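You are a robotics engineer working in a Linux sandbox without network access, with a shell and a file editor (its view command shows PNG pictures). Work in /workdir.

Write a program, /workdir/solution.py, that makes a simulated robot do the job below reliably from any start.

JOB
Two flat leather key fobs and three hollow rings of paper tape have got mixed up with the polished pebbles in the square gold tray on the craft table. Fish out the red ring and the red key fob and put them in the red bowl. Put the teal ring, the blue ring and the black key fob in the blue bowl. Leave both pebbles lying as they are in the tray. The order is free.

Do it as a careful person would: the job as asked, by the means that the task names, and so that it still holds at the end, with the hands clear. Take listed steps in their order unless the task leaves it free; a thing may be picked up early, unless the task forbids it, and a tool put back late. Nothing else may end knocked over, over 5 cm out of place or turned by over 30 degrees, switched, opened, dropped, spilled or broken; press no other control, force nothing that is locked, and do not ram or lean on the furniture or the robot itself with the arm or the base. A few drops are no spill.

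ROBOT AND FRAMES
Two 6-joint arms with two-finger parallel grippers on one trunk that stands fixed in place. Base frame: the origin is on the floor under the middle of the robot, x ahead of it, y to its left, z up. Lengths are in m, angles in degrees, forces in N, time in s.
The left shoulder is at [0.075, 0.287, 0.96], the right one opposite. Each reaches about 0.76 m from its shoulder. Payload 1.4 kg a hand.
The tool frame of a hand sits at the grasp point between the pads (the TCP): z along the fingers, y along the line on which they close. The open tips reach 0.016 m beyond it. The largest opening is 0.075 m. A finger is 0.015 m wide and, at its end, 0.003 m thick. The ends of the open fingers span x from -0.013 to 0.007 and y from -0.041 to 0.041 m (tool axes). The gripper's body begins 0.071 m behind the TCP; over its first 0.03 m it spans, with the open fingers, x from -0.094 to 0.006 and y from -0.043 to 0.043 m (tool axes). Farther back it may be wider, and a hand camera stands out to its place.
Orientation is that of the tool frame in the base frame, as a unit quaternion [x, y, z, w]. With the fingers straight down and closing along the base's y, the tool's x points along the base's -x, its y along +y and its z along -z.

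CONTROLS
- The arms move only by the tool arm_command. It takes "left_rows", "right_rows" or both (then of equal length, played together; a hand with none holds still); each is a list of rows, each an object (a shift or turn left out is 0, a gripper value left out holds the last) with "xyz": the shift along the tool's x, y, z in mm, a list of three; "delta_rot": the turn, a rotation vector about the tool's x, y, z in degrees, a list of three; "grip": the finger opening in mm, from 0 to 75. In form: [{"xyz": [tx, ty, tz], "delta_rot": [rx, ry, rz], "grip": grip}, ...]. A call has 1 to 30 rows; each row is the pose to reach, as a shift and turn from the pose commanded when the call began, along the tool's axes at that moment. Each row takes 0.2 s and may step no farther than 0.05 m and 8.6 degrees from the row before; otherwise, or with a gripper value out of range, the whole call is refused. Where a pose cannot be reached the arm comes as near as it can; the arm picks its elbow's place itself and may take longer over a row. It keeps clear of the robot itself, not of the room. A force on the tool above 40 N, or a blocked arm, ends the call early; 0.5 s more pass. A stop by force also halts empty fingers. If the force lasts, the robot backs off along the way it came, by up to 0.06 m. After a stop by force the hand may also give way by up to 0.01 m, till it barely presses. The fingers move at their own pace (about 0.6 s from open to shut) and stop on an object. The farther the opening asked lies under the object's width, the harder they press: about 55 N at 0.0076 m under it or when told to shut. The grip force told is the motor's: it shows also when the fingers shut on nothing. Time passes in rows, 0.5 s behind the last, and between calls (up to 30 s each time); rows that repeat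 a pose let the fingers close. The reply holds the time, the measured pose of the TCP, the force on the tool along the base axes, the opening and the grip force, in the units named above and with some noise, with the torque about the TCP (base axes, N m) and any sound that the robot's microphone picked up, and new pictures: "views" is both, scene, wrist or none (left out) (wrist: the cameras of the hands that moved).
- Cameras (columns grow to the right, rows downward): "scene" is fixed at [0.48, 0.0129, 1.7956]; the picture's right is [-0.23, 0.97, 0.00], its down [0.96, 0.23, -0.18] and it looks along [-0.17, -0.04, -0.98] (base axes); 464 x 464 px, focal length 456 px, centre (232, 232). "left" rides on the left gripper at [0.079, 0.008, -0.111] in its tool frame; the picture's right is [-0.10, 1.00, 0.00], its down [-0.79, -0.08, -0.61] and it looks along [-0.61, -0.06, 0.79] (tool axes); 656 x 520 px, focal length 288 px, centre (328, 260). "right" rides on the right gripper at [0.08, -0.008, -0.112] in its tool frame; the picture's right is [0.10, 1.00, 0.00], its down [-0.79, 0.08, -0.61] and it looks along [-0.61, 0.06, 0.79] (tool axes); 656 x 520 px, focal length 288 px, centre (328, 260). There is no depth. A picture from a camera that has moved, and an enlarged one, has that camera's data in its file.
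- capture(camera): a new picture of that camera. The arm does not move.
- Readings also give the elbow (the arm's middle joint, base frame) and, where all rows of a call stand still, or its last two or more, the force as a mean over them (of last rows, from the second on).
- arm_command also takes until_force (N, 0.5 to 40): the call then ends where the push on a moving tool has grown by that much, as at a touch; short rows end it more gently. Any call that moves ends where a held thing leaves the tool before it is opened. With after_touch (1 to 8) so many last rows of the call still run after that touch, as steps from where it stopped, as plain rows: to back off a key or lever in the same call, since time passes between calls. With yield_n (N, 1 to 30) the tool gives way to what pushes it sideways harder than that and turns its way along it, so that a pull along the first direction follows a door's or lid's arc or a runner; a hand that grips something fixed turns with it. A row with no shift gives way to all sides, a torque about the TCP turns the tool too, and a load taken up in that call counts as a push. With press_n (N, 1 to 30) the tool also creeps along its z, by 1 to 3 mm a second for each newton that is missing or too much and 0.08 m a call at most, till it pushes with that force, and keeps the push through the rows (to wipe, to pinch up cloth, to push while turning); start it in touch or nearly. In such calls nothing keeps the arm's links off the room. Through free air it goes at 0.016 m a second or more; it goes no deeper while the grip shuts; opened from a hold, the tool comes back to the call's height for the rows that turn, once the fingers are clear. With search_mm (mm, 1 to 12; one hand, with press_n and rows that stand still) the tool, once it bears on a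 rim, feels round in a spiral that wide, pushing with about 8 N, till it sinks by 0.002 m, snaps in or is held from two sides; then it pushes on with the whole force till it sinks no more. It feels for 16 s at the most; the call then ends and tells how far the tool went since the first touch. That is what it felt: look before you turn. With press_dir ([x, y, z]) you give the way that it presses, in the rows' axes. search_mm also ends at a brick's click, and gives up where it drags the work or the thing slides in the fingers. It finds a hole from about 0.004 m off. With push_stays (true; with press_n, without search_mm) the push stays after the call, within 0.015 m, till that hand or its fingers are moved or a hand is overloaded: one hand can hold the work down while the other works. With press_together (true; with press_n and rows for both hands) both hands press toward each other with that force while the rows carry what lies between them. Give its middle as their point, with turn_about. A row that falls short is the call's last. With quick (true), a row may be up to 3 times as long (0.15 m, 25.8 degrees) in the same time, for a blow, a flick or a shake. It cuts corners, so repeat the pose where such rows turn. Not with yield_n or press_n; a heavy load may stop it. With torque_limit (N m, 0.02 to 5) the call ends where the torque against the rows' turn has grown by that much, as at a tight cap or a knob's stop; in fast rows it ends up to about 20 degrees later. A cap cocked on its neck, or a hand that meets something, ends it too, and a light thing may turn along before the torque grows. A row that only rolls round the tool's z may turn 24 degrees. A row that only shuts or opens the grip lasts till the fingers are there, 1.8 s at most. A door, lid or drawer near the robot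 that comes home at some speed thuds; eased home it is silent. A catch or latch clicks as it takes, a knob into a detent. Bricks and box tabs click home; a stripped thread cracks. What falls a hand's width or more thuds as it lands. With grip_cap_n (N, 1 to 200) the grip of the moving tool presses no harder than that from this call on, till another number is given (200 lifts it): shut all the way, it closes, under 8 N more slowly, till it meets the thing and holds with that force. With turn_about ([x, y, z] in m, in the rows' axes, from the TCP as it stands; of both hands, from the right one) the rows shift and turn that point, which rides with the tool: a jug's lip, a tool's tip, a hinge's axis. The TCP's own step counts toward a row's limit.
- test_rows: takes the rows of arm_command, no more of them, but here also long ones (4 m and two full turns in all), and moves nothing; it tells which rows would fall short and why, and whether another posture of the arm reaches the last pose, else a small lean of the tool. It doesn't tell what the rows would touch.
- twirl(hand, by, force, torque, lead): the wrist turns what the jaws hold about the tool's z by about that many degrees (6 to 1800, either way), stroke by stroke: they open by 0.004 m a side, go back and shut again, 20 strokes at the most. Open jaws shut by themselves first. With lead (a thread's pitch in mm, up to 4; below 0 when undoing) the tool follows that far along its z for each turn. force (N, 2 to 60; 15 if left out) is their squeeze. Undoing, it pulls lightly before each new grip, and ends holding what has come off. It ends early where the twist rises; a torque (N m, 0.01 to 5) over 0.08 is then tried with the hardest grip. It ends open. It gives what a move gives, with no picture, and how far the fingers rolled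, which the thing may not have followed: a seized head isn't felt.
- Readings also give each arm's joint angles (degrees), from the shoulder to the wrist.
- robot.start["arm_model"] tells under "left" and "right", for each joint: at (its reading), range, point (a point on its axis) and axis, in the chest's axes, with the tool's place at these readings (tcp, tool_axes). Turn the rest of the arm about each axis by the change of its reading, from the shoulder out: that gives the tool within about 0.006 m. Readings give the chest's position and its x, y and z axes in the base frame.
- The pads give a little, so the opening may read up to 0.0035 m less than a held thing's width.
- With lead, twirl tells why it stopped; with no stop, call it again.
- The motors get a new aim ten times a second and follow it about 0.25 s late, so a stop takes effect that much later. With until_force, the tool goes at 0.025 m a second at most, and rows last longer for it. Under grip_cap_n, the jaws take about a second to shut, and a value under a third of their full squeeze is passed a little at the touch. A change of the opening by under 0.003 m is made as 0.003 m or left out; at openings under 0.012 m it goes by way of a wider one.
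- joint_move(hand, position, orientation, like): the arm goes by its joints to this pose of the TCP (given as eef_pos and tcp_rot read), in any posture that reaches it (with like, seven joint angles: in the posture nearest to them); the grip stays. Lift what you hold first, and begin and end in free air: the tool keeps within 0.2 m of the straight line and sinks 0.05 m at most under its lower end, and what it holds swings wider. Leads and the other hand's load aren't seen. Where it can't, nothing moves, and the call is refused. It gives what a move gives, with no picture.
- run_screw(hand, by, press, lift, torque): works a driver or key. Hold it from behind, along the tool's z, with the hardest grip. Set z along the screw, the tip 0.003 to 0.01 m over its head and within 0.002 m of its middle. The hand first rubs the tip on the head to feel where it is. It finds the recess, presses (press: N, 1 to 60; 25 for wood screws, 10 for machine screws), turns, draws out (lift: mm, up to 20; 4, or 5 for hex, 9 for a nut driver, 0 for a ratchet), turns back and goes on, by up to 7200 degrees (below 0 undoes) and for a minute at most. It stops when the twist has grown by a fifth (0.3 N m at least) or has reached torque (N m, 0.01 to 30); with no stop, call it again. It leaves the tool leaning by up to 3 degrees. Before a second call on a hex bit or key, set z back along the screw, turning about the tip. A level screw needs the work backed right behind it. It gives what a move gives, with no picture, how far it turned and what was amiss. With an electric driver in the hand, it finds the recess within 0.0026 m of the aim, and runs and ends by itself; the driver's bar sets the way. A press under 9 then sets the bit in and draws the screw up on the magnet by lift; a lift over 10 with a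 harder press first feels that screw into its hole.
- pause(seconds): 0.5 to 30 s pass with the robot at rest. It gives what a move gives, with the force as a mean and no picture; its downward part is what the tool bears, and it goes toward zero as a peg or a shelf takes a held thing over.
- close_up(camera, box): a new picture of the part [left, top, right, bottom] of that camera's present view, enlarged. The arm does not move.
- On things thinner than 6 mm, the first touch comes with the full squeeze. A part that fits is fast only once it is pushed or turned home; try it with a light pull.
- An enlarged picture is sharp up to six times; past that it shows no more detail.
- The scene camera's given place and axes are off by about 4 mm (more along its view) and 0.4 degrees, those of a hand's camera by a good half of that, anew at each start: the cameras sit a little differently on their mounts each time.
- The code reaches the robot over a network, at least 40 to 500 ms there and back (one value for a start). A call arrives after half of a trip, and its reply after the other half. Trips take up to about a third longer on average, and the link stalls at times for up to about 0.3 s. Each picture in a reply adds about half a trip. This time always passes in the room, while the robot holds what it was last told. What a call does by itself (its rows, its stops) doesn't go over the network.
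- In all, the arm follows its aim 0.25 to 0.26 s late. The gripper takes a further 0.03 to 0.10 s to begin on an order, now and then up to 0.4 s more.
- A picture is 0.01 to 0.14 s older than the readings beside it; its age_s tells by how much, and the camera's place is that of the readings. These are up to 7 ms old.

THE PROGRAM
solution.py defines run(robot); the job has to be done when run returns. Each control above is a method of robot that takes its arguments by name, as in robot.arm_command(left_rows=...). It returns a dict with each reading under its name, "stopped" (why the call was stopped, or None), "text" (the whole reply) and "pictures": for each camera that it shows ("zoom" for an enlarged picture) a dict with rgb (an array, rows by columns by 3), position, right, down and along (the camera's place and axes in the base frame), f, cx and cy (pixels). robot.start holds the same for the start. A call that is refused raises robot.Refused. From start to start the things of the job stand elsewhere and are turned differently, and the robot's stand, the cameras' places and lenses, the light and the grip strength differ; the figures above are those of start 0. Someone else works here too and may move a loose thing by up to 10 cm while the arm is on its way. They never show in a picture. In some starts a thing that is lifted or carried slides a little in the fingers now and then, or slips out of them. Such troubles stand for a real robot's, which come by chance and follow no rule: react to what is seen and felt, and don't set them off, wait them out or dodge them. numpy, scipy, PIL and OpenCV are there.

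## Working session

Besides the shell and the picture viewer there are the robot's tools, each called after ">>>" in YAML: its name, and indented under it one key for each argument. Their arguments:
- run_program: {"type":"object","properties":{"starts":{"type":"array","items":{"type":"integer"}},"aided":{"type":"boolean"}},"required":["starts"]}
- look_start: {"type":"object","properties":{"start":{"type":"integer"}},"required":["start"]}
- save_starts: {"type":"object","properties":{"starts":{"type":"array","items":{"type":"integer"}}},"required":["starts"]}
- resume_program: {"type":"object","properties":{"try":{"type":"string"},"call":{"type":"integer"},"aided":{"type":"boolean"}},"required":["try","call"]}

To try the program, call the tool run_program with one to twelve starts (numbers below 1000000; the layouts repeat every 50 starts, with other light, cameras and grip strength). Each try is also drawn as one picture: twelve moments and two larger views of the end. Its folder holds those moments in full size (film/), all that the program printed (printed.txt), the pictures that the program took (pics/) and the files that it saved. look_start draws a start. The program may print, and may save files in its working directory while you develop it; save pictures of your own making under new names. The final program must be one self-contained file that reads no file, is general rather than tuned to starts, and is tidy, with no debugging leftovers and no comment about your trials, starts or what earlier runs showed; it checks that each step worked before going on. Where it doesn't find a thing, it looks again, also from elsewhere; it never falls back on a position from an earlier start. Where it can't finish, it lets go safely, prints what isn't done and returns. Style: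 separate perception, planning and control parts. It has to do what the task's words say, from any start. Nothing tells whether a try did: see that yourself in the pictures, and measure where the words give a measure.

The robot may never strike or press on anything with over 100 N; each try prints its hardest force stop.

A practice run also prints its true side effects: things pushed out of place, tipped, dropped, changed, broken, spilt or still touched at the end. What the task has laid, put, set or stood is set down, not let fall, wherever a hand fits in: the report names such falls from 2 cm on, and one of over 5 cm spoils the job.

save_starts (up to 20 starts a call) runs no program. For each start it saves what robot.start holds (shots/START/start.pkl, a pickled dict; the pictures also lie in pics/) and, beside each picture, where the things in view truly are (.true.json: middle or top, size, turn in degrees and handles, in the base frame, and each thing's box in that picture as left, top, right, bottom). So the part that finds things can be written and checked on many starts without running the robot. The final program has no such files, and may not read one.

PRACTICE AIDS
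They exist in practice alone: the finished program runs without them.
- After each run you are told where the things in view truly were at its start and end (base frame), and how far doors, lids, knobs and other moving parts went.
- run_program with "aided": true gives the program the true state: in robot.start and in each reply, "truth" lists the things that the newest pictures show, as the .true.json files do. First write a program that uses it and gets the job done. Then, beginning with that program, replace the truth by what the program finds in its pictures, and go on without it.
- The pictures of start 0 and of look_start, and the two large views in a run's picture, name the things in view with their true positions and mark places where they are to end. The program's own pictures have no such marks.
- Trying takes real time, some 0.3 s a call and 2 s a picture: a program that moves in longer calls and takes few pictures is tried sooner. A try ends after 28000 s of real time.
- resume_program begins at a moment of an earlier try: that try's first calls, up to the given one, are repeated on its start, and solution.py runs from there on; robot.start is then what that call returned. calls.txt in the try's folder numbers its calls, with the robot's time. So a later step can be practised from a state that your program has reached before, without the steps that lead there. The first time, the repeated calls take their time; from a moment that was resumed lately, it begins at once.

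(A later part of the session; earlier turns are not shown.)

```bash
cd /workdir && sed -n 1,420p src/b_perception.py
```

```text
# ======================================================================================
# Perception
# ======================================================================================

# How freely a fit may move something: standard deviations of shift (x, y, z) and turn (x, y, z).
FIXED = np.zeros(6)
SURVEYED = np.array([0.0007, 0.0007, 0.0005, 0, 0, 1 * DEG])
RESTING = np.array([0.002, 0.002, 0.002, 2 * DEG, 2 * DEG, 5 * DEG])
SLIDING = np.array([0.01, 0.01, 0.006, 0, 0, 15 * DEG])
ROCKING = np.array([0.01, 0.01, 0.008, 3 * DEG, 3 * DEG, 15 * DEG])
TUMBLED = np.array([0.006, 0.006, 0.008, 12 * DEG, 12 * DEG, 15 * DEG])
IN_THE_FINGERS = np.array([0.003, 0.0006, 0.003, 1 * DEG, 10 * DEG, 1 * DEG])

SEEN = 0.6        # quality from which a thing counts as found
WELL_SEEN = 0.85  # quality beyond which no better fit is sought
OUTLINE_POINTS = 64
WOOD = np.array([1.0, 0.82, 0.58])  # red, green and blue in neutral light


@dataclass(frozen=True, eq=False)
class View:
    """A picture with its camera."""
    rgb: np.ndarray
    pose: Pose
    focal: float
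    centre: np.ndarray
    clear: np.ndarray    # 1 where the picture is of use, 0 where it shows the hand or the like
    screens: tuple = ()  # the things whose walls may hide others

    @classmethod
    def of(cls, picture, gains):
        axes = Rotation.from_matrix(np.column_stack([picture[k] for k in ("right", "down", "along")]))
        rgb = np.asarray(picture["rgb"], np.float32) * gains
        return cls(rgb, Pose(np.array(picture["position"], float), axes.as_matrix()), picture["f"],
                   np.array([picture["cx"], picture["cy"]]) - 0.5, np.ones(rgb.shape[:2], np.float32))

    def at(self, pose):
        return replace(self, pose=pose)

    def behind(self, screens):
        return replace(self, screens=tuple(screens))

    def shows(self, thing, points):
        return in_sight(thing, points, self.pose.p, self.screens)

    def project(self, points):
        local = self.pose.inverse().place(points)
        return self.centre + self.focal * local[..., :2] / np.maximum(local[..., 2:], 0.01)

    def on_plane(self, pixels, z):
        """Where the rays through these pixels meet the level plane at height z."""
        flat = (np.asarray(pixels, float) - self.centre) / self.focal
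        rays = np.concatenate([flat, np.ones_like(flat[..., :1])], -1) @ self.pose.R.T
        return self.pose.p + rays * (z - self.pose.p[2]) / np.minimum(rays[..., 2:], -0.05)

    def scale(self, point):
        """Pixels per metre at that point."""
        return self.focal / max(self.pose.inverse().place(point)[2], 0.05)

    def covered_by(self, points, grow=0):
        """Mask of the convex hull of these points, grown by so many pixels."""
        mask = np.zeros(self.clear.shape, np.uint8)
        pixels = np.round(np.clip(self.project(points), -9000, 9000)).astype(np.int32)
        return grown(cv2.fillConvexPoly(mask, cv2.convexHull(pixels), 1), grow)

    def without(self, *bodies, grow=5):
        clear = self.clear.copy()
        for points in bodies:
            clear[self.covered_by(points, grow)] = 0
        return replace(self, clear=clear)

    def rest_on(self, thing, level):
        """The thing moved along the line of sight till its lowest corner is at this height."""
        z = thing.pose.p[2] + level - thing.bottom
        return thing.at(Pose(self.on_plane(self.project(thing.pose.p), z), thing.pose.R))


def grown(mask, pixels):
    width = 2 * int(round(pixels)) + 1
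    return cv2.dilate(mask.astype(np.uint8), cv2.getStructuringElement(cv2.MORPH_ELLIPSE, (width, width))) > 0


def sample(image, pixels):
    """Values of the image at rows of pixel positions; 0 outside it."""
    pixels = pixels.astype(np.float32)
    return cv2.remap(image, pixels[..., 0], pixels[..., 1], cv2.INTER_LINEAR)


# ---- colours and edges

def white_balance(picture):
    """Gains that take a camera's colour cast out, from a picture that shows mostly the wooden table and floor."""
    pixels = cv2.GaussianBlur(np.asarray(picture["rgb"], np.float32), (0, 0), 1.5).reshape(-1, 3) + 1
    r, g, b = pixels.T
    wood = pixels[(1.1 * b < g) & (g < 1.8 * b) & (0.9 * g < r) & (r < 1.6 * g) & (70 < r) & (r < 245)]
    gains = WOOD / np.median(wood / wood[:, :1], axis=0) if len(wood) > 0.2 * len(pixels) else np.ones(3)
    return (gains / gains.mean()).astype(np.float32)


def colour_mask(view, colour):
    r, g, b = cv2.GaussianBlur(view.rgb, (0, 0), 0.7).transpose(2, 0, 1) + 1
    if colour == "red":
        return (r > 1.9 * g) & (r > 1.9 * b)
    if colour == "blue":
        return (b > 1.2 * g) & (b > 1.3 * r)
    if colour == "teal":
        return (g > 1.3 * r) & (b > 1.15 * r) & (b < 1.2 * g)
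    if colour == "black":
        most, least = np.maximum(np.maximum(r, g), b), np.minimum(np.minimum(r, g), b)
        return (most < 0.55 * np.quantile(r, 0.75)) & (most < 1.5 * least + 8)
    yellowish = g > 0.855 * r  # gold is yellower and brighter than the table, and white where it glares
    return yellowish & (g > np.median(g[~yellowish])) & (g > 0.85 * b)


def contrast_image(view, shape):
    """A first channel that counts where it rises from a thing to its background, and others that count either way."""
    r, g, b = view.rgb.transpose(2, 0, 1)
    if shape is TRAY:
        return np.dstack([b + r - 2 * g, 0 * r])
    if shape is BOWL:  # the table and its mirror image in the glaze are yellower than the rim
        return np.dstack([2 * (g - b), 0 * r])
    return np.dstack([np.minimum(r, g), 0.6 * view.rgb])


def feature_image(view, thing):
    """Three channels: where the thing's colour is, and the cosine and sine of twice the angle of edges."""
    smooth = cv2.GaussianBlur(contrast_image(view, thing.shape), (0, 0), 1.2)
    dx, dy = (cv2.Sobel(smooth, -1, *order) / 8 for order in ((1, 0), (0, 1)))
    xx, yy, xy = (dx * dx).sum(2), (dy * dy).sum(2), (dx * dy).sum(2)
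    strength = xx + yy + 3.5 ** 2
    image = np.dstack([colour_mask(view, thing.colour), (xx - yy) / strength, 2 * xy / strength])
    return cv2.GaussianBlur((image * view.clear[..., None]).astype(np.float32), (0, 0), 1.0)


def edge_features(normals):
    """What the last two channels of a feature image hold on edges with these normals."""
    nx, ny = normals.T
    return np.c_[nx * nx - ny * ny, 2 * nx * ny]


def find_edges(view, image, pixels, normals, reach):
    """A steep, near edge of a contrast image along each normal. Gives (offset in pixels, edge found, spot is clear)."""
    steps = np.arange(-reach - 2, reach + 2.1, 0.5)
    spots = pixels[:, None] + steps[None, :, None] * normals[:, None]
    clear = sample(view.clear, spots)
    slopes = ndimage.gaussian_filter1d(sample(image, spots), 1.5, axis=1, order=1)
    slope = np.maximum(slopes[..., 0], 0) + np.linalg.norm(slopes[..., 1:], axis=2)
    slope[ndimage.minimum_filter1d(clear, 7, axis=1) < 0.99] = 0
    peaks = np.where(slope == ndimage.maximum_filter1d(slope, 3, axis=1), slope, 0) / (1 + (steps / reach) ** 2 * 3)
    peak = peaks[:, 4:-4].argmax(1) + 4
    before, top, after = (slope[np.arange(len(peak)), peak + k] for k in (-1, 0, 1))
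    usable = clear[:, len(steps) // 2] > 0.99
    found = usable & (top > 2) & (top >= before) & (top >= after)
    offset = steps[peak] + 0.25 * np.clip((before - after) / np.minimum(before - 2 * top + after, -1e-6), -2, 2)
    return offset, found, usable


# ---- fitting known shapes

def outline_of(view, thing, corners, count):
    """Evenly spread points round these corners of the thing as seen, and their outward normals in the picture."""
    pixels = view.project(thing.pose.place(corners))
    starts = cv2.convexHull(pixels.astype(np.float32), returnPoints=False).ravel()
    ends = np.roll(starts, -1)
    sides = pixels[ends] - pixels[starts]
    lengths = np.linalg.norm(sides, axis=1)
    bounds = np.r_[0, np.cumsum(lengths)]
    along = (np.arange(count) + 0.5) / count * bounds[-1]
    side = np.clip(np.searchsorted(bounds, along) - 1, 0, len(starts) - 1)
    share = ((along - bounds[side]) / np.maximum(lengths[side], 1e-9))[:, None]
    points = corners[starts[side]] * (1 - share) + corners[ends[side]] * share
    return thing.pose.place(points), unit(np.c_[sides[side, 1], -sides[side, 0]])


def model_edges(view, thing, with_face=True):
    """Points on the edges that the thing shows, outline first, and their normals in the picture."""
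    points, normals = outline_of(view, thing, thing.shape.corners, OUTLINE_POINTS)
    facing = thing.pose.R[:, 2] @ unit(view.pose.p - thing.pose.p)
    if thing.shape is RING and with_face and abs(facing) > 0.3:
        for radius, outward in ((RING_RADIUS, 1), (RING_BORE, -1)):
            face = outline_of(view, thing, at_height(circle(radius), np.sign(facing) * RING_HEIGHT / 2), 40)
            points, normals = np.vstack([points, face[0]]), np.vstack([normals, outward * face[1]])
    return points, normals


def normal_gradient(view, points, normals):
    """How many pixels each point travels along its normal per metre of shift in the room."""
    local = view.pose.inverse().place(points)
    depth = np.maximum(local[:, 2:], 0.01)
    inward = -(normals * local[:, :2]).sum(1, keepdims=True) / depth
    return (view.focal / depth * np.c_[normals, inward]) @ view.pose.R.T


def robust_step(jacobian, misfit, state, tolerance):
    """Change of the state, counted in standard deviations of its prior, that best explains the misfit."""
    step = np.zeros(len(state))
    for _ in range(6):
        weights = 2 / (1 + ((misfit - jacobian @ step) / tolerance) ** 2)
        weighted = jacobian.T * weights
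        step = np.linalg.solve(weighted @ jacobian + np.eye(len(state)), weighted @ misfit - state)
    return step


@dataclass
class Fit:
    view: View
    things: list
    support: list  # for each thing, the share of its edges in sight that the picture shows
    sight: list    # for each thing, the share of its edges that is in sight


def fit_outlines(view, things, freedoms, camera_freedom=FIXED, pivot=None, reaches=(8, 5, 4, 3, 3), aligned=0,
                 first_guess=FIXED):
    """Move the things and the camera, each within its freedom, till their edges lie on those of the picture.

    Edges are sought within each of the reaches (pixels) in turn, for the first `aligned` things only close by.
    The camera starts from the first guess, which counts in units of its freedom.
    """
    pivot = view.pose.p if pivot is None else pivot
    images = [contrast_image(view, thing.shape) for thing in things]
    spread = np.concatenate([camera_freedom, *freedoms, [0.3]])  # the last is a common offset of all edges
    state = np.r_[first_guess, np.zeros(len(spread) - 6)]
    fit = Fit(view.at(view.pose.nudged(first_guess * camera_freedom, pivot)), things, [], [])
    for widest in reaches:
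        blocks, misfits, fit.support, fit.sight = [], [], [], []
        for k, (thing, image) in enumerate(zip(fit.things, images)):
            reach = min(widest, 4) if k < aligned else widest
            points, normals = model_edges(fit.view, thing, with_face=reach <= 4)
            offset, found, clear = find_edges(fit.view, image, fit.view.project(points), normals, reach)
            shown = clear & fit.view.shows(thing, points)
            found &= shown
            offset -= state[-1] * spread[-1]
            gradient = normal_gradient(fit.view, points, normals)
            block = np.zeros((len(points), len(spread)))
            block[:, :6] = -np.c_[gradient, np.cross(points - pivot, gradient)]
            block[:, 6 * k + 6:6 * k + 12] = np.c_[gradient, np.cross(points - thing.pose.p, gradient)]
            block[:, -1] = 1
            blocks.append(block[found] * spread)
            misfits.append(offset[found])
            fit.support.append((found & (np.abs(offset) < 1.5)).sum() / max(shown.sum(), 0.4 * len(points)))
            fit.sight.append(shown.mean())
        state += robust_step(np.vstack(blocks), np.concatenate(misfits), state, max(0.5, widest / 5))
        steps = (state * spread)[:-1].reshape(-1, 6)
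        fit.view = view.at(view.pose.nudged(steps[0], pivot))
        fit.things = [thing.at(thing.pose.nudged(step)) for thing, step in zip(things, steps[1:])]
    return fit


# ---- searching

def best_match(view, thing, features, around, radius):
    """Slide the thing over the picture within a radius of a point. Gives (score, the thing where it fits best)."""
    region = view.covered_by(around + at_height(circle(radius), 0.0))
    if not region.any():
        return -1.0, thing
    points, normals = model_edges(view, thing)
    inside, middle = thing.pose.place(thing.shape.core), view.project(thing.pose.p)
    edge, core = view.project(points) - middle, view.project(inside) - middle
    edge_shown, core_shown = view.shows(thing, points), view.shows(thing, inside)
    beyond = (edge + normals * max(0.004 * view.scale(thing.pose.p), 2))[:OUTLINE_POINTS]
    half = int(np.abs(np.vstack([beyond, edge, core])).max()) + 2
    if half > 400:
        return -1.0, thing
    template = np.zeros((2 * half + 1, 2 * half + 1, 3), np.float32)
    cosines, sines = edge_features(normals).T
    for channel, spots, shown, weights in ((0, core, core_shown, 1.0), (0, beyond, np.ones(len(beyond)), -0.5),
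                                           (1, edge, edge_shown, cosines), (2, edge, edge_shown, sines)):
        columns, rows = np.round(spots + half).astype(int).T
        np.add.at(template, (rows, columns, channel), weights * shown / max(shown.sum(), len(spots) / 2))
    left, top, width, height = cv2.boundingRect(region.astype(np.uint8))
    padded = cv2.copyMakeBorder(features, half, half, half, half, cv2.BORDER_CONSTANT)
    score = cv2.matchTemplate(padded[top:top + height + 2 * half, left:left + width + 2 * half], template, cv2.TM_CCORR)
    score[~region[top:top + height, left:left + width]] = -1
    row, column = np.unravel_index(score.argmax(), score.shape)
    place = view.on_plane((left + column, top + row), thing.pose.p[2])
    return float(score[row, column]), thing.at(Pose(place, thing.pose.R))


def level_orientations(shape):
    return [turn(yaw * UP) for yaw in np.arange(0, max(shape.symmetry, 0.01), 15 * DEG)]


def tilted_orientations(shape):
    tilts, directions = ((0, 20, 40, 60, 80, 90), 12) if shape is RING else ((0, 25, 45, 65), 6)
    return [turn(tilt * DEG * heading(2 * np.pi * k / directions)) @ spin
            for tilt in tilts for k in range(directions if tilt else 1) for spin in level_orientations(shape)]


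def refine(view, thing, features, freedom):
    """Fit a roughly placed thing to the picture, a fob either way round. Gives (quality up to 1, thing)."""
    reach = max(4, round({TRAY: 0.03, BOWL: 0.012}.get(thing.shape, 0.004) * view.scale(thing.pose.p)))
    reaches = (reach, reach, max(4, reach // 2), 4, 3, 3)
    guesses = [thing, thing.turned(thing.pose.R @ turn(np.pi * UP))] if thing.shape is FOB else [thing]
    fits = [fit_outlines(view, [guess], [freedom], reaches=reaches) for guess in guesses]
    fit = max(fits, key=lambda option: option.support[0])
    inside = fit.things[0].pose.place(thing.shape.core)
    core, shown = view.project(inside)[None], view.shows(thing, inside)
    coloured = sample(features, core)[0, :, 0] @ shown / max(sample(view.clear, core)[0] @ shown, 0.2 * len(inside))
    return min(fit.support[0], 1.3 * coloured), fit.things[0]


def find(view, guess, radius, orientations=None, freedom=SLIDING):
    """Search within a radius of the guess for a thing that rests about as high, level unless told otherwise.

    Gives (quality, thing).
    """
    orientations = orientations or level_orientations(guess.shape)
    features = feature_image(view, guess)
    matches = [best_match(view, guess.turned(R), features, guess.pose.p, radius) for R in orientations]
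    matches.sort(key=lambda match: -match[0])
    fits = [refine(view, best_match(view, thing, features, thing.pose.p, 0.012)[1], features, freedom)
            for _, thing in matches[:2 if len(matches) < 20 else 8]]
    return max(fits, key=lambda fit: fit[0])


def find_anyhow(view, guess, radius):
    """Like find, for a thing that may lie tilted."""
    level = find(view, guess, radius, freedom=ROCKING)
    if level[0] > WELL_SEEN:
        return level
    tilted = find(view, guess, radius, tilted_orientations(guess.shape), TUMBLED)
    return tilted if tilted[0] > level[0] + 0.05 else level


def recognise(view, item, radius, earlier_view):
    """Find a known item from a camera whose place may be off by the radius. Gives (quality, the item as seen).

    It is taken to lie in another way than was thought only where the earlier view of it allows that too.
    """
    _, rough = best_match(view, item, feature_image(view, item), item.pose.p, radius)
    view = view.behind(screen.shifted(rough.pose.p - item.pose.p) for screen in view.screens)
    best = (-1.0, item)
    for height in (0.0, -0.009, 0.009, 0.018):
        sighting = find(view, view.rest_on(rough, rough.bottom + height), 0.012, [item.pose.R],
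                        TUMBLED if item.tilt > 1 * DEG else ROCKING)
        best = max(best, sighting, key=lambda option: option[0])
        if best[0] > WELL_SEEN:
            return best
    quality, tumbled = find(view, item, radius, tilted_orientations(item.shape), TUMBLED)
    quality = min(quality, find(earlier_view, item, 0.012, [tumbled.pose.R], ROCKING)[0])
    return (quality, tumbled) if quality > best[0] + 0.05 else best


def find_pebbles(view, tray, known):
    """Outlines of whatever lies in the tray that is neither golden nor one of the known things."""
    r, g, b = cv2.GaussianBlur(view.rgb, (0, 0), 1.0).transpose(2, 0, 1)
    scale = view.scale(tray.pose.p)
    corners = tray.pose.place(at_height(0.88 * TRAY_OUTLINE, TRAY_FLOOR_Z - TRAY_RIM_Z))
    floor = view.covered_by(corners) & (view.clear > 0)
    if not floor.any():
        return []
    mask = floor & (g < 0.8 * np.quantile(g[floor], 0.6)) & (b > 0.62 * r)
    for thing in known:
        mask &= ~view.covered_by(thing.corners, 0.002 * scale)
    labels, count = ndimage.label(grown(mask, 0.003 * scale))
    pebbles = []
    for label in range(1, count + 1):
        rows, columns = np.nonzero(mask & (labels == label))
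        if len(rows) > 1e-4 * scale ** 2:
            pebbles.append(convex_outline(view.on_plane(np.c_[columns, rows], TRAY_FLOOR_Z + PEBBLE_HEIGHT / 2)))
    return pebbles


# ---- the hand's camera

def calibrate_mount(view, gap):
    """Pose of a hand's camera in the tool frame, from the fingertips in its picture. Gives (quality, pose)."""
    points, tangents = [], []
    for side in (1, -1):
        line = (FINGER_SILHOUETTE + (0, gap / 2, 0)) * (1, side, 1)
        for start, end, count in zip(line, line[1:], (8, 3, 5, 8)):
            points += [start + (end - start) * k / (count + 1) for k in range(1, count + 1)]
            tangents += [side * unit(start - end)] * count
    points, tangents = np.array(points), np.array(tangents)
    image, spread, state, shifted = contrast_image(view, None), 0.004, np.zeros(3), view
    for reach in (14, 10, 6, 3, 3):
        pixels = shifted.project(points)
        along = shifted.project(points + 1e-4 * tangents) - pixels
        normals = unit(np.c_[along[:, 1], -along[:, 0]])
        offset, found, _ = find_edges(shifted, image, pixels, normals, reach)
        jacobian = -spread * normal_gradient(shifted, points, normals)
        state += robust_step(jacobian[found], offset[found], state, max(0.5, reach / 4))
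        shifted = view.at(view.pose.shifted(spread * state))
    return np.mean(found & (np.abs(offset) < 0.8)), shifted.pose


def track_load(view, load):
    """The load as it sits in the fingers now, in which it may have slid and turned. All is in the tool frame."""
    fit = fit_outlines(view, [load], [IN_THE_FINGERS], reaches=(4, 3, 3))
    options = [(SEEN, load), (fit.support[0], fit.things[0])]
    if fit.support[0] < WELL_SEEN:
        features, matches = feature_image(view, load), []
        slides = np.array(list(product(range(-5, 13), [0], range(-5, 17)))) / 1000
        for angle in np.arange(-36, 37, 6) * DEG:
            guess = load.at(load.pose.nudged(np.array([0, 0, 0, 0, angle, 0])))
            points, normals = model_edges(view, guess)
            seen = sample(features, view.project(points + slides[:, None]))[..., 1:]
            doubts = np.linalg.norm(slides, axis=1) / 0.07 + abs(angle) / (200 * DEG)
            scores = (seen * edge_features(normals)).sum(2).mean(1) - doubts / 2
            matches.append((scores.max(), doubts[scores.argmax()], guess.shifted(slides[scores.argmax()])))
        for _, doubt, guess in sorted(matches, key=lambda match: -match[0])[:4]:
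            fit = fit_outlines(view, [guess], [IN_THE_FINGERS], reaches=(4, 3, 3))
            options.append((fit.support[0] - doubt, fit.things[0]))
    quality, seen = max(options, key=lambda option: option[0])
    debug(f"    in hand {options[1][0]:.2f}{f' or {quality:.2f}' if len(options) > 2 else ''} {(load.pose.step_to(seen.pose) * np.repeat([1e3, 1 / DEG], 3)).round(1)}")
    return seen


def locate_camera(view, expected, seen, landmarks, freedom, camera_freedom):
    """Move a hand's camera so that a thing seen in its picture is where it is expected, and the landmarks too."""
    view = view.at(view.pose.shifted(expected.pose.p - seen.pose.p))
    things, freedoms, fits = [expected, *landmarks], [freedom] + [SURVEYED] * len(landmarks), []
    for guess in np.vstack([np.zeros(3), np.eye(3), -np.eye(3)]):
        fits.append(fit_outlines(view, things, freedoms, camera_freedom, expected.pose.p, (16, 12, 8, 5, 4, 3, 3),
                                 aligned=1, first_guess=np.r_[0, 0, 0, guess]))
        if all(support > WELL_SEEN or sight < 0.5 for support, sight in zip(fits[-1].support, fits[-1].sight)):
            break
    return max(fits, key=lambda fit: 2 * fit.support[0] + sum(fit.support[1:]))
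```

```bash
cd /workdir && sed -n 420,580p src/b_perception.py
```

```text
    return max(fits, key=lambda fit: 2 * fit.support[0] + sum(fit.support[1:]))


# ---- the scene camera

@dataclass
class Scene:
    tray: Thing = None
    bowls: dict = field(default_factory=dict)    # by colour
    items: dict = field(default_factory=dict)    # by name
    views: dict = field(default_factory=dict)    # by name, the picture in which each item was found
    pebbles: list = field(default_factory=list)  # outlines

    @property
    def vessels(self):
        return [*self.bowls.values(), self.tray]

    def vessel_at(self, point):
        for vessel in self.vessels:
            if room_in(vessel, np.r_[point[:2], vessel.pose.p[2]]) > 0:
                return vessel
        return None

    def bowl_at(self, point):
        vessel = self.vessel_at(point)
        return None if vessel is self.tray else vessel

    def floor_at(self, point):
        vessel = self.vessel_at(point)
        return TABLE_Z if vessel is None else TRAY_FLOOR_Z if vessel is self.tray else BOWL_FLOOR_Z

    def level_under(self, item):
        """Height of what the item rests on: a floor, or the tray's rim if it lies level across the wall."""
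        widths = TRAY.half_width(self.tray.pose.inverse().place(item.corners))
        across = item.tilt < 10 * DEG and widths.min() < TRAY_HALF - 0.012 and widths.max() > TRAY_HALF + 0.008
        return TRAY_RIM_Z if across else self.floor_at(item.pose.p)

    @property
    def screens(self):
        return [thing for thing in (*self.vessels, *self.items.values()) if thing.shape.wall]

    def others(self, item):
        return [thing for thing in self.items.values() if thing.name != item.name]

    def landmarks(self, item):
        """Things near the item whose places are known well."""
        level = [thing for thing in self.others(item) if thing.tilt < 1 * DEG and not self.bowl_at(thing.pose.p)]
        return [thing for thing in [*level, *self.bowls.values()] if apart(thing.pose.p, item.pose.p) < 0.15]

    def shift_bowl(self, bowl, shift):
        """Take note that a bowl has been moved with what lies in it."""
        for thing in list(self.items.values()):
            if self.bowl_at(thing.pose.p) is bowl:
                self.items[thing.name] = thing.shifted(shift)
        self.bowls[bowl.colour] = bowl.shifted(shift)


class Surveyor:
    """Finds the tray, the bowls and the things with the scene camera."""

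    def __init__(self, robot):
        self.robot = robot
        self.gains = white_balance(robot.start["pictures"]["scene"])
        self.at_start = self.overview = View.of(robot.start["pictures"]["scene"], self.gains)
        self.close_ups = []

    def capture(self):
        self.overview = View.of(self.robot.capture(camera="scene")["pictures"]["scene"], self.gains)
        self.close_ups = []

    def close_up(self, point, half_width=0.085):
        """An enlarged picture of the surroundings of the point; one taken since the last capture serves again."""
        for width, middle, view in self.close_ups:
            if width == half_width and apart(middle, point) < 0.02:
                return view
        size = np.array(self.overview.clear.shape[::-1])
        half = min(half_width * self.overview.scale(point), size.min() / 2)
        middle = np.clip(self.overview.project(point), half, size - half)
        box = [int(edge) for edge in np.r_[middle - half, middle + half]]
        view = View.of(self.robot.close_up(camera="scene", box=box)["pictures"]["zoom"], self.gains)
        self.close_ups.append((half_width, point, view))
        return view

    def find_vessel(self, shape, colour):
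        """A bowl or the tray, or None."""
        rim, half_width = (BOWL_RIM_Z, 0.085) if shape is BOWL else (TRAY_RIM_Z, 0.19)
        guesses = [Thing.lying(shape, colour, WORK_AREA + (0, y, 0), rim) for y in (-0.3, 0.0, 0.3)]
        quality, vessel = max((find(self.overview, guess, 0.3) for guess in guesses), key=lambda option: option[0])
        if quality < SEEN / 2:
            return None
        vessel = self.overview.rest_on(vessel, rim)
        view = self.close_up(vessel.pose.p, half_width)
        closer_quality, closer = find(view, vessel, 0.02, [vessel.pose.R])
        debug(f"  {vessel.name} {closer_quality:.2f} {view.rest_on(closer, rim).pose.p.round(4)} first {quality:.2f}")
        return view.rest_on(closer, rim) if closer_quality > SEEN else vessel if quality > SEEN else None

    def patches(self, scene, colour, masked):
        """Where the overview shows the colour in the tray, or on the table where it was not at the start."""
        view = self.overview.without(*masked, grow=1)
        area = view.covered_by(np.r_[scene.tray.pose.p[:2], TABLE_Z] + at_height(rounded_box(0.2, 0.55, [0] * 4), 0.0))
        fresh = area & ~grown(colour_mask(self.at_start, colour), 2) | view.covered_by(scene.tray.corners)
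        mask = colour_mask(view, colour) & fresh & (view.clear > 0)
        labels, count = ndimage.label(grown(mask, 2))
        spots = sorted((np.argwhere(mask & (labels == label + 1))[:, ::-1] for label in range(count)), key=len)[::-1]
        return [view.on_plane(pixels.mean(0), TABLE_Z + 0.015) for pixels in spots[:4] if len(pixels) > 20]

    def places(self, scene, colour, tilted):
        """Where to seek a thing of this colour: (view, middle, radius, the bowl that it would lie in)."""
        alike = [item.corners for item in scene.items.values() if item.colour == colour]
        masked = alike + [np.vstack([bowl.corners, bowl.pose.place(at_height(circle(0.049), TABLE_Z - BOWL_RIM_Z))])
                          for bowl in scene.bowls.values()]
        if not tilted:
            yield self.close_up(scene.tray.pose.p, 0.19).without(*masked, grow=2), scene.tray.pose.p, 0.17, None
        for bowl in scene.bowls.values():
            yield self.close_up(bowl.pose.p).without(*alike, grow=2), bowl.pose.p, 0.04, bowl
        for point in self.patches(scene, colour, masked):
            yield self.close_up(point).without(*masked, grow=2).behind([scene.tray]), point, 0.03, None

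    def sightings(self, scene, shape, colour, may_tilt):
        """What looks most like the ring or fob in each place, level first: (quality, thing, view)."""
        for tilted in (False, True)[:1 + may_tilt]:
            for view, middle, radius, bowl in self.places(scene, colour, tilted):
                guess = Thing.lying(shape, colour, middle, scene.floor_at(middle))
                quality, item = (find(view, guess, radius, tilted_orientations(shape), TUMBLED) if tilted
                                 else find(view, guess, radius))
                item = view.rest_on(item, scene.level_under(view.rest_on(item, guess.bottom)))
                if bowl is None or room_in(bowl, item.corners).min() > -0.005:
                    yield quality - 0.05 * tilted, item, view

    def find_item(self, scene, shape, colour, may_tilt):
        """The first good sighting or else the best one; its quality is 0 if there is none."""
        best = (0.0, None, None)
        for sighting in self.sightings(scene, shape, colour, may_tilt):
            best = max(best, sighting, key=lambda option: option[0])
            if best[0] > WELL_SEEN:
                break
        return best

    def survey(self, wanted, covered, before):
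        """The scene with the wanted things (shape, colour) that are in sight.

        The things named in `covered` may lie under others, and are sought briefly. A vessel that cannot be
        seen now is taken to stand as in the scene before.
        """
        self.capture()
        scene = Scene(self.find_vessel(TRAY, "gold") or before.tray)
        if scene.tray is None:
            return scene
        for colour in ("red", "blue"):
            bowl = self.find_vessel(BOWL, colour) or before.bowls.get(colour)
            if bowl:
                scene.bowls[colour] = bowl
        for shape, colour in sorted(wanted, key=lambda kind: kind[0] is FOB):
            name = f"{colour} {shape.name}"
            quality, item, view = self.find_item(scene, shape, colour, may_tilt=name not in covered)
            debug(f"  {name} {quality:.2f}", "" if item is None else f"{item.pose.p.round(4)} tilt {item.tilt / DEG:.0f}")
            if quality > WELL_SEEN or quality > SEEN and (name not in covered or scene.bowl_at(item.pose.p)):
                scene.items[name], scene.views[name] = item, view
        scene.pebbles = find_pebbles(self.close_up(scene.tray.pose.p, 0.19), scene.tray, scene.items.values())
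        debug("  pebbles", [p.mean(0).round(3) for p in scene.pebbles])
        return scene
```

```bash
cd /workdir && cat src/c_planning.py
```

```text
# ======================================================================================
# Planning
# ======================================================================================

CLEAR_Z = TRAY_RIM_Z + 0.026  # lowest point of hand and load on the way; the arm may sag and the load slide down
HOVER = 0.024                 # height over its goal from which the hand takes its last look
SPARE_GAP = 0.018             # how much wider than a thing the fingers come down
RELEASE_GAP = 0.010           # how much wider than a thing they open to let it go
GRIP_DEPTH = 0.0065           # how far the fingertips reach below the middle of a thing
WALL_GRIP = 0.011             # opening at which flat pads hold a ring's round wall
RING_SEAT = 0.0245            # two rings lie this far to each side of a bowl's middle


class Kinematics:
    """Joint model of one arm, for many poses at a time."""

    def __init__(self, start, side):
        model = start["arm_model"][side]
        chest = Pose(np.array(start["chest position"]), np.array(start["chest axes"]).T)
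        joints = [k for k, axis in enumerate(model["axis"]) if any(axis)]
        self.home = np.radians(model["at"])[joints]
        self.limits = np.radians(model["range"])[joints]
        self.points = chest.place(np.array(model["point"])[joints])
        self.axes = unit(np.array(model["axis"])[joints] @ chest.R.T)
        tool_R = Rotation.from_matrix(np.array(model["tool_axes"]).T).as_matrix()
        self.tool = chest @ Pose(np.array(model["tcp"]), tool_R)
        self.shoulder = self.points[0]

    def azimuth(self, point):
        """Direction in which the point lies from the arm's first joint."""
        offset = point - self.shoulder
        return np.arctan2(offset[..., 1], offset[..., 0])

    def forward(self, angles):
        """Tool positions, orientations and Jacobians for rows of joint angles."""
        R, shift = np.tile(np.eye(3), (len(angles), 1, 1)), np.zeros((len(angles), 3))
        axes, points = [], []
        for axis, point, change in zip(self.axes, self.points, (angles - self.home).T):
            axes.append(R @ axis)
            points.append(R @ point + shift)
            R = R @ turn(np.outer(change, axis))
            shift = points[-1] - R @ point
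        position, axes, points = R @ self.tool.p + shift, np.stack(axes, 2), np.stack(points, 2)
        linear = np.cross(axes, position[:, :, None] - points, axis=1)
        return position, R @ self.tool.R, np.concatenate([linear, axes], 1)

    def inverse(self, poses):
        """Elbow-up joint angles for the poses, and how far each stays from the joints' ends (< 0: out of reach)."""
        position, R = np.array([pose.p for pose in poses]), np.array([pose.R for pose in poses])
        angles = np.tile(np.radians([0.0, 45, 70, 60, 90, 0]), (len(poses), 1))
        angles[:, 0] = self.azimuth(position) * self.axes[0, 2]
        roll = self.forward(angles)[1].transpose(0, 2, 1) @ R
        angles[:, 5] = (np.arctan2(roll[:, 1, 0] - roll[:, 0, 1], roll[:, 0, 0] + roll[:, 1, 1])
                        * np.sign(self.axes[5] @ self.tool.R[:, 2]))
        weights = np.array([1, 1, 1, 0.2, 0.2, 0.2])
        for _ in range(20):
            reached, reached_R, jacobian = self.forward(angles)
            miss = np.c_[position - reached, turn_between(reached_R, R)] * weights
            jacobian = jacobian * weights[:, None]
            across = jacobian.transpose(0, 2, 1)
            change = np.linalg.solve(across @ jacobian + 1e-4 * np.eye(6), across @ miss[:, :, None])
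            angles += np.clip(change[:, :, 0], -0.4, 0.4)
            angles[:, 2] = np.maximum(angles[:, 2], 20 * DEG)
        room = np.minimum(angles - self.limits[:, 0], self.limits[:, 1] - angles).min(1)
        room = np.minimum(room, (angles[:, 2] - 24 * DEG) / 3)
        return angles, np.where(np.linalg.norm(miss, axis=1) < 1e-3, room, -1.0)

    def swing(self, start, end, heights):
        """Poses from start to end along a straight line in joint space.

        `heights` gives a pose's lowest point; that changes evenly on the way.
        """
        (first, last), _ = self.inverse([start, end])
        shares = np.linspace(0, 1, 41)[1:-1]
        positions, orientations, _ = self.forward(first + shares[:, None] * (last - first))
        wanted = heights(start) + shares * (heights(end) - heights(start))
        poses = [Pose(p, R) for p, R in zip(positions, orientations)]
        return [pose.shifted((z - heights(pose)) * UP) for pose, z in zip(poses, wanted)] + [end]


def tool_axes(closing, lean):
    """Fingers down and closing along a level line, their tips swung forward about that line by the lean."""
    return np.column_stack([np.cross(closing, -UP), closing, -UP]) @ turn([0, -lean, 0])


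def lean_of(tool):
    return np.arctan2(-tool.R[2, 0], -tool.R[2, 2])


def lowest(tool, gap, load=None):
    """Height of the lowest point of the fingers and of their load (a thing in the tool frame)."""
    points = [finger_points(gap, side)[:16] for side in (1, -1)] + ([load.corners] if load else [])
    return tool.place(np.vstack(points))[:, 2].min()


def raised(tool, gap, height, load=None):
    """The tool pose moved up or down so that the lowest point of fingers and load is at this height."""
    return tool.shifted((height - lowest(tool, gap, load)) * UP)


class Obstacles:
    """What the hand has to avoid while it takes or sets down an item, perhaps inside a vessel.

    All that lies beyond that vessel's wall counts as solid, so the fingers never close on the wall.
    """

    def __init__(self, scene, item, vessel):
        self.vessel = vessel
        self.bodies = [(outline, TRAY_FLOOR_Z + PEBBLE_HEIGHT) for outline in scene.pebbles]
        self.bodies += [(convex_outline(thing.corners[::3]), thing.corners[:, 2].max())
                        for thing in [*scene.vessels, *scene.others(item)] if thing is not vessel]

    def distance(self, points):
        """Distance of each point from the nearest obstacle; negative inside."""
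        nearest = room_in(self.vessel, points) if self.vessel else np.full(len(points), np.inf)
        for outline, top in self.bodies:
            sides = np.roll(outline, -1, 0) - outline
            normals = unit(np.c_[sides[:, 1], -sides[:, 0]])
            beside = (points[:, :2] @ normals.T - (outline * normals).sum(1)).max(1)
            above = points[:, 2] - top
            nearest = np.minimum(nearest, np.where((beside > 0) & (above > 0), np.hypot(beside, above),
                                                   np.maximum(beside, above)))
        return nearest

    def clearance(self, tools, gaps):
        """Least room round the fingers and the camera, for each tool pose with its finger opening."""
        points = np.array([tool.place(np.vstack([finger_points(gap, 1), finger_points(gap, -1), CAMERA_CENTRE]))
                           for tool, gap in zip(tools, gaps)])
        room = self.distance(points.reshape(-1, 3)).reshape(len(tools), -1)
        camera_room = np.minimum(room[:, -1], points[:, -1, 2] - TRAY_RIM_Z + 0.015) - CAMERA_RADIUS
        return np.minimum(room[:, :-1].min(1), camera_room)


def crowding(room):
    """Cost of having so little room."""
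    return np.where(room > -0.002, (np.maximum(0.0, 0.010 - room) / 0.003) ** 2, np.inf)


def strain(arm, low, high):
    """Cost of each pair of poses for the arm's joints; infinite where one is out of reach."""
    angles, room = arm.kinematics.inverse([arm.as_read(pose) for pose in low + high])
    room = np.minimum(room[:len(low)], room[len(low):])
    cost = (np.maximum(0, 6 * DEG - room) / (3 * DEG)) ** 2 + (angles[:len(low), 5] / (90 * DEG)) ** 2
    return np.where(room > 1 * DEG, cost, np.inf)


@dataclass
class Grasp:
    tool: Pose
    width: float    # of the thing between the pads
    gap: float      # opening with which the fingers come down
    on_floor: bool  # the fingertips have to bear on the floor to get hold of it
    cost: float


@dataclass
class Pinch:
    """A way for the pads to meet a thing."""
    line: np.ndarray  # level, along which they close
    tips: np.ndarray  # the point midway between the fingertips
    width: float
    cost: float
    in_bore: bool = False


def pinch_across(item, line, askew, cost=0.0, shift=0.0):
    """The whole item between the pads, which meet it askew by so much, and so far from its middle."""
    width = np.ptp(item.corners @ line)
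    tips = item.pose.p + shift * np.cross(line, UP) - (width / 2 * np.tan(askew) + GRIP_DEPTH) * UP
    return Pinch(line, tips, width, cost + (askew / (10 * DEG)) ** 2 + abs(shift) / 0.004)


def fob_pinches(fob):
    """By its long sides or else by its ends, never so far off its middle that the pads miss the straight edges."""
    for axis, play, cost in ((fob.pose.R[:, 1], 0.003 + 0.005 * np.cos(fob.tilt) ** 2, 0.0),
                             (fob.pose.R[:, 0], 0.003, 3.0)):
        askew = np.arcsin(min(abs(axis[2]), 1))
        for sign, shift in product((1, -1), (0.0, play, -play)):
            if askew < 46 * DEG:
                yield pinch_across(fob, sign * unit(axis * (1, 1, 0)), askew, cost, shift)


def ring_pinches(ring):
    """From outside; where there is no room for that, by its wall if it lies and by its faces if it stands."""
    axis = ring.pose.R[:, 2]
    for line in map(heading, np.arange(0, 360, 10) * DEG):
        askew = np.arcsin(min(abs(line @ axis), 1))
        if askew < 25 * DEG:
            yield pinch_across(ring, line, askew)
        if ring.tilt < 20 * DEG:
            for side in (1, -1):
                outward = side * unit(line - (line @ axis) * axis)
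                tips = ring.pose.p + (RING_RADIUS - WALL_GRIP / 2) * outward - 0.001 * UP
                yield Pinch(line, tips, WALL_GRIP, 5 + (ring.tilt / (10 * DEG)) ** 2, in_bore=True)
    if ring.tilt > 55 * DEG:
        for line in np.outer((1, -1), unit(axis * (1, 1, 0))):
            yield Pinch(line, ring.pose.p + 0.004 * UP, np.ptp(ring.corners @ line), 3 + 9 * abs(axis[2]))


def grasp_options(item, floor):
    pinches, best_lean = (ring_pinches, 15 * DEG) if item.shape is RING else (fob_pinches, 5 * DEG)
    for pinch, lean in product(pinches(item), np.arange(-6, 46, 3) * DEG):
        on_floor = pinch.tips[2] < floor - 0.002
        # The tips' lowest corner is set off so that a finger is centred in a bore, or its touch on the thing.
        offset = 0.0098 - 0.0135 * lean if pinch.in_bore else 0.0015 / max(on_floor * np.tan(lean), 0.3)
        corner = np.r_[pinch.tips[:2], max(pinch.tips[2], floor)] - offset * np.cross(pinch.line, UP)
        R = tool_axes(pinch.line, lean)
        tool = raised(Pose(corner - R @ TIP_CORNER, R), pinch.width, corner[2])
        for spare, cost in ((SPARE_GAP, 0.0), (0.55 * SPARE_GAP, 2.0)):
            yield Grasp(tool, pinch.width, min(pinch.width + spare, FULL_GAP), on_floor,
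                        pinch.cost + cost + abs(lean - best_lean) / (10 * DEG))


def plan_grasp(arm, scene, item, extra_cost):
    """Grasps that are in reach and free, the cheapest of each lean, best first."""
    options = list(grasp_options(item, scene.level_under(item)))
    obstacles = Obstacles(scene, item, scene.vessel_at(item.pose.p))
    rooms = obstacles.clearance([option.tool for option in options], [option.gap for option in options])
    options = [replace(option, cost=option.cost + cost + extra_cost(option))
               for option, cost in zip(options, crowding(rooms)) if np.isfinite(cost)]
    if not options:
        return []
    tools = [option.tool for option in options]
    eyes = np.array([[tool.place(CAMERA_CENTRE) + HOVER * UP] for tool in tools])
    hidden = 1 - in_sight(item, item.corners[::6], eyes, scene.screens).mean(1)
    costs = (strain(arm, tools, [raised(option.tool, option.gap, CLEAR_Z) for option in options])
             + (hidden / 0.3) ** 2 + [option.cost for option in options])
    by_lean = {}
    for k in np.argsort(costs):
        if np.isfinite(costs[k]):
            by_lean.setdefault(round(lean_of(tools[k]) / DEG), replace(options[k], cost=costs[k]))
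    return list(by_lean.values())


def bowl_seats(arm, scene, item, bowl, rings_to_come):
    """Places (point, cost) for an item in a bowl, leaving room for the rings that are there or are to come."""
    contents = [thing for thing in scene.others(item) if scene.bowl_at(thing.pose.p) is bowl]
    rings = [thing for thing in contents if thing.shape is RING]
    middle = bowl.pose.p
    if item.shape is FOB or not (rings or rings_to_come):
        points = [middle]
    elif rings:
        points = [middle - RING_SEAT * unit((rings[0].pose.p - middle) * (1, 1, 0))]
    else:
        points = [middle + RING_SEAT * heading(arm.kinematics.azimuth(middle) + yaw) for yaw in (0, 1, -1)]
    seats = []
    for k, point in enumerate(points):
        under = [ring.corners[:, 2].max() for ring in rings if apart(point, ring.pose.p) < 2 * RING_RADIUS - 0.005]
        floor = max(under, default=BOWL_FLOOR_Z + (FOB_THICKNESS if item.shape is RING else 0))
        seats.append((np.r_[point[:2], floor], float(k > 0)))
    return seats


def tray_seats(scene, item, towards):
    """The free places (point, cost) on the tray's floor that are nearest to a point."""
    grid = np.arange(-0.09, 0.091, 0.015)
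    points = scene.tray.pose.place([(x, y, TRAY_FLOOR_Z - TRAY_RIM_Z) for x in grid for y in grid])
    room = Obstacles(scene, item, scene.tray).distance(points) - np.linalg.norm(item.shape.corners[:, :2], axis=1).max()
    costs = crowding(room - 0.005) + np.linalg.norm((points - towards)[:, :2], axis=1) / 0.03
    return [(points[k], costs[k] - costs.min()) for k in np.argsort(costs)[:3] if np.isfinite(costs[k])]


@dataclass
class Release:
    R: np.ndarray     # of the tool
    seat: np.ndarray  # the point under the load's middle on which it is to rest
    cost: float

    def tool(self, gap, load):
        return raised(Pose(self.seat - self.R @ load.pose.p, self.R), gap, self.seat[2], load)


def plan_release(arm, scene, load, gap, seats, vessel):
    """The best way to set a load down, as level as may be, on one of the seats; None if there is none."""
    level = np.arctan(load.pose.R[0, 2] / (load.pose.R[2, 2] or 1e-9)) / DEG
    leans = np.unique(np.clip([level, level + 6, level - 6, level + 12, level - 12, 0, 20, 40], -15, 45)) * DEG
    tilts = [load.turned(tool_axes(heading(0), lean) @ load.pose.R).tilt for lean in leans]
    options = [Release(tool_axes(heading(yaw), lean), seat, seat_cost + 2 * np.log1p((tilt / (6 * DEG)) ** 2))
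               for seat, seat_cost in seats for lean, tilt in zip(leans, tilts) for yaw in np.arange(0, 360, 10) * DEG]
    if not options:
        return None
    tools = [option.tool(gap, load) for option in options]
    room = Obstacles(scene, load, vessel).clearance(tools, [gap] * len(tools))
    costs = (crowding(room + 0.002) + strain(arm, tools, [raised(tool, gap, CLEAR_Z, load) for tool in tools])
             + [option.cost for option in options])
    return replace(options[costs.argmin()], cost=costs.min()) if np.isfinite(costs.min()) else None


def plan_look(arm, point):
    """A tool pose from which the hand's camera overlooks the surroundings of the point, or None."""
    across = heading(arm.kinematics.azimuth(point) + np.pi / 2)
    tools = [Pose(np.r_[point[:2], CLEAR_Z + 0.06], tool_axes(across, lean)) for lean in np.arange(15, 61, 5) * DEG]
    return next((tool for tool, room in zip(tools, arm.kinematics.inverse(tools)[1]) if room > 3 * DEG), None)
```

```bash
cd /workdir && sed -n 1,280p src/d_control.py
```

```text
# ======================================================================================
# Control
# ======================================================================================

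GRIP_FORCE = 8.0  # N
LEAST_HOLD = 2.0  # N; with less the fingers are still closing
EMPTY_GAP = 0.0015
# How far the hand's pose may be from where it is believed to be, before and after its first sighting.
UNCALIBRATED = np.array([0.02] * 3 + [4 * DEG] * 3)
CALIBRATED = np.array([0.02] * 3 + [1.2 * DEG] * 3)


class Setback(Exception):
    """A step did not work; the table has to be surveyed again."""


class Arm:
    """One arm. Poses are true ones in the surveyed room, unless they are called read or commanded."""

    def __init__(self, robot, side):
        self.robot, self.side = robot, side
        self.kinematics = Kinematics(robot.start, side)
        self.gains = white_balance(robot.start["pictures"][side])
        self.reply = robot.start
        self.commanded = self.read
        self.load = None          # the thing in the fingers, in the tool frame
        self.held_gap = FULL_GAP  # the opening at which it was taken
        self.error = np.zeros(6)  # true less read pose; its turn is in axes that swing round with the arm
        self.sightings = []       # (place, error) of each time that the camera told the true pose
        self.mount = (0.6, None)  # best (quality, pose) of the camera in the tool frame
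        self.camera_view()

    # ---- readings

    @property
    def read(self):
        return Pose(np.array(self.reply[f"{self.side}_eef_pos"]),
                    Rotation.from_quat(self.reply[f"{self.side}_tcp_rot"]).as_matrix())

    @property
    def gap(self):
        return self.reply[f"{self.side}_finger_gap"]

    @property
    def holding(self):
        return self.gap > EMPTY_GAP and self.reply[f"{self.side}_gripper_force"] > LEAST_HOLD

    @property
    def release_gap(self):
        return self.gap + RELEASE_GAP

    @property
    def pose(self):
        return self.read.nudged(self.error_at(self.read.p))

    @property
    def lag(self):
        """How far friction, sag or a touch keep the tool from its command."""
        return self.read.step_to(self.commanded)

    @property
    def reach(self):
        return apart(self.read.p, self.kinematics.shoulder)

    @property
    def uncertainty(self):
        return CALIBRATED if self.sightings else UNCALIBRATED

    def error_at(self, point):
        return np.r_[self.error[:3], turn(self.kinematics.azimuth(point) * UP) @ self.error[3:]]

    def as_read(self, pose):
        return pose.nudged(-self.error_at(pose.p))

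    def camera_view(self):
        """The last picture of the hand's camera, in the tool frame, with the hand masked out."""
        view = View.of(self.reply["pictures"][self.side], self.gains)
        view = view.at(self.read.inverse() @ view.pose)
        if self.gap > 0.055:
            self.mount = max(self.mount, calibrate_mount(view, self.gap), key=lambda mount: mount[0])
        palm = np.vstack([finger_points(FULL_GAP, side)[-8:] for side in (1, -1)])
        return view.at(self.mount[1] or view.pose).without(
            finger_points(self.gap, 1), finger_points(self.gap, -1), np.vstack([palm, palm - 0.04 * UP]))

    def look(self):
        """A new picture of the hand's camera, placed in the room. It also tells how a load sits in the fingers."""
        self.call([self.commanded], views="wrist")
        view = self.camera_view()
        if self.load:
            self.load = track_load(view, self.load)
            view = view.without(self.load.corners, grow=8)
        return view.at(self.pose @ view.pose)

    def learn(self, view, fitted):
        """Learn the tool's true pose from a picture of `look` and the place that its camera has been fitted to."""
        pose = fitted.pose @ view.pose.inverse() @ self.pose
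        error = self.read.step_to(pose)
        self.error = np.r_[error[:3], error[3:] @ turn(self.kinematics.azimuth(pose.p) * UP)]
        self.sightings.append((pose.p, self.error))
        debug(f"    error {(error[:3] * 1e3).round(1)} {(error[3:] / DEG).round(1)} mount {self.mount[0]:.2f}")

    # ---- moving

    def call(self, poses, gap=None, views="none", **options):
        rows = []
        for pose in poses:
            relative = self.commanded.inverse() @ pose
            rows.append({"xyz": (1000 * relative.p).tolist(),
                         "delta_rot": Rotation.from_matrix(relative.R).as_rotvec(degrees=True).tolist()})
            if gap is not None:
                rows[-1]["grip"] = 1000 * float(np.clip(gap, 0, FULL_GAP))
        try:
            self.reply = self.robot.arm_command(**{f"{self.side}_rows": rows}, views=views, **options)
        except self.robot.Refused as refusal:
            raise Setback(f"a move was refused: {refusal}") from None
        ended_short = self.reply["stopped"] or f"{self.side} hand out of reach" in self.reply["text"]
        self.commanded = self.read if ended_short else poses[-1]
        if ended_short: debug("    short:", self.reply["text"].splitlines()[-1])
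        if self.reply["stopped"]:
            raise Setback(self.reply["stopped"])
        if self.load and not self.holding:
            raise Setback(f"the {self.load.name} has left the fingers")
        if self.load and self.gap > self.held_gap + 0.001:
            self.held_gap = FULL_GAP
            raise Setback(f"something besides the {self.load.name} is prying the fingers apart")

    def follow(self, path, pace, gap=None):
        """Command poses along the path, in rows of at most `pace` metres and 7 degrees."""
        path = [self.commanded, *path]
        steps = [a.step_to(b) for a, b in zip(path, path[1:])]
        lengths = [max(np.linalg.norm(step[:3]) / pace, np.linalg.norm(step[3:]) / (7 * DEG), 1e-6) for step in steps]
        marks = np.cumsum([0] + lengths)
        poses = []
        for mark in np.linspace(0, marks[-1], int(np.ceil(marks[-1])) + 1)[1:]:
            k = min(np.searchsorted(marks, mark) - 1, len(steps) - 1)
            poses.append(path[k].nudged(steps[k] * (mark - marks[k]) / lengths[k]))
        poses.append(poses[-1])
        for first in range(0, len(poses), 30):
            self.call(poses[first:first + 30], gap)

    def swing(self, pose, gap=None, pace=0.03):
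        """A long move above the things, with the errors that the arm showed last near its goal."""
        if self.sightings:
            _, self.error = min(reversed(self.sightings), key=lambda sighting: round(apart(sighting[0], pose.p), 2))
        goal = self.as_read(pose).shifted(max(self.lag[2], 0) * UP)
        path = self.kinematics.swing(self.commanded, goal, lambda tool: lowest(tool, self.gap, self.load))
        self.follow(path, pace, gap)

    def approach(self, pose, gap=None):
        """A short move, corrected until the tool stands at the pose or slightly under it."""
        for attempt in range(4):
            miss = self.pose.step_to(pose)
            debug(f"      miss {(miss[:3] * 1e3).round(1)} {(miss[3:] / DEG).round(1)} lag {(self.lag[:3] * 1e3).round(1)}")
            if 0 < miss[2] < 0.005:
                miss[2] = 0
            if (np.linalg.norm(miss[:2]) < 0.003 and -0.006 < miss[2] <= 0 and np.linalg.norm(miss[3:]) < 1 * DEG
                    and (attempt or gap is None)):
                return
            if self.lag[2] < -0.025:
                raise Setback("something is in the hand's way")
            self.follow([self.commanded.nudged(miss)], 0.015, gap)

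    def descend(self, pose, beyond=0.0):
        """Down to the pose, or so far beyond it, unless the tool touches first. Gives its height over the pose."""
        most_lag = max(0.03 * self.reach, 0.005 - self.lag[2])
        for _ in range(10):
            miss = self.pose.step_to(pose)
            height, spare = -miss[2], most_lag + self.lag[2]
            debug(f"      down {(miss[:3] * 1e3).round(1)} {(miss[3:] / DEG).round(1)} lag {self.lag[2] * 1e3:.1f} of {most_lag * 1e3:.1f} F {self.reply[self.side + '_force']}")
            if height + beyond < 0.001 or spare < 0.001:
                break
            if height > 0.005:
                step = np.r_[miss[:2], -np.clip(height - 0.006, 0.002, 0.010), miss[3:]]
            else:
                step = np.r_[0, 0, -min(height + beyond, spare), 0, 0, 0]
            self.follow([self.commanded.nudged(step)], 0.005)
        return self.pose.p[2] - pose.p[2]

    def rise(self):
        """Straight up till fingers and load are clear of the rims."""
        for _ in range(3):
            missing = CLEAR_Z - lowest(self.pose, self.gap, self.load)
            debug(f"      rise {missing * 1e3:.1f} lag {self.lag[2] * 1e3:.1f}")
            if missing < 0.002:
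                return
            self.follow([self.read.shifted((missing + max(self.lag[2], 0.012 * self.reach)) * UP)], 0.015)

    def shut(self):
        self.call([self.commanded], 0.0, grip_cap_n=GRIP_FORCE)
        self.call([self.commanded] * 2)
        self.held_gap = self.gap

    def open(self, gap):
        self.load = None
        self.call([self.commanded], gap)

    def carry_over(self, pose):
        """Lift the load and bring it to above this tool pose."""
        self.rise()
        self.swing(raised(pose, self.gap, CLEAR_Z, self.load), pace=0.025)

    def hover(self, pose, rim, gap=None):
        """Line up over this tool pose just above the height of a rim, then come down to a little over the pose."""
        self.approach(raised(pose, gap or self.gap, rim + 0.009, self.load), gap)
        self.approach(pose.shifted(HOVER * UP))

    def release(self):
        debug(f"    released at {(self.pose @ self.load.pose).p.round(4)} bottom {self.load.at(self.pose @ self.load.pose).bottom:.4f} gap {self.gap}")
        self.open(self.release_gap)
        self.rise()

    def put_down(self, pose, most_height):
        """Carry the load to this tool pose and let it go there, unless it comes to rest too high."""
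        self.carry_over(pose)
        self.hover(pose, TRAY_RIM_Z)
        if self.descend(pose, beyond=0.001) > most_height:
            raise Setback(f"the {self.load.name} is held up above its place")
        self.release()

    def let_go(self, origin):
        """After a setback with a load: put it back where it was taken, or else down on the spot, and open."""
        try:
            if self.holding:
                self.put_down(origin, np.inf)
        except Setback:
            if self.holding:
                self.descend(raised(self.pose, self.gap, TABLE_Z, self.load))
        finally:
            if self.load:
                self.open(self.release_gap)

    def park(self):
        """Up and out to the side, clear of the table and of the scene camera's view of it."""
        outward = np.sign(self.kinematics.shoulder[1]) * 50 * DEG
        place = np.r_[(self.kinematics.shoulder + 0.26 * heading(outward))[:2], 0.99]
        if np.linalg.norm(self.pose.p - place) > 0.04:
            self.rise()
            self.swing(Pose(place, tool_axes(heading(outward + np.pi / 2), 5 * DEG)), pace=0.04)


# ======================================================================================
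# The job
# ======================================================================================

MOST_TRIES = 9      # for each thing
MOST_REGRIPS = 2    # for a thing that has slipped into its bowl
MOST_DRIFT = 0.025  # a thing seen farther than this from its place has been moved; else the hand is off
DETOUR_COST = 12    # of setting a thing down in the tray on its way, against the costs of the planner


@dataclass
class Task:
    shape: Shape
    colour: str
    bowl: str
    tries: int = 0
    regrips: int = 0         # tries to take it up again after it has slipped into its bowl
    set_down: bool = False   # a hand has set it into its bowl
    in_bowl: bool = False    # it was in its bowl when last seen
    last_seen: np.ndarray = None
    failed_lines: list = field(default_factory=list)  # closing lines of grasps that came to nothing

    @property
    def name(self):
        return f"{self.colour} {self.shape.name}"

    @property
    def done(self):
        return self.in_bowl and (self.set_down or self.regrips >= MOST_REGRIPS)


@dataclass
class Plan:
    arm: Arm
    grasp: Grasp
    direct: bool  # straight to the bowl, not by way of a better place in the tray
    cost: float
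```

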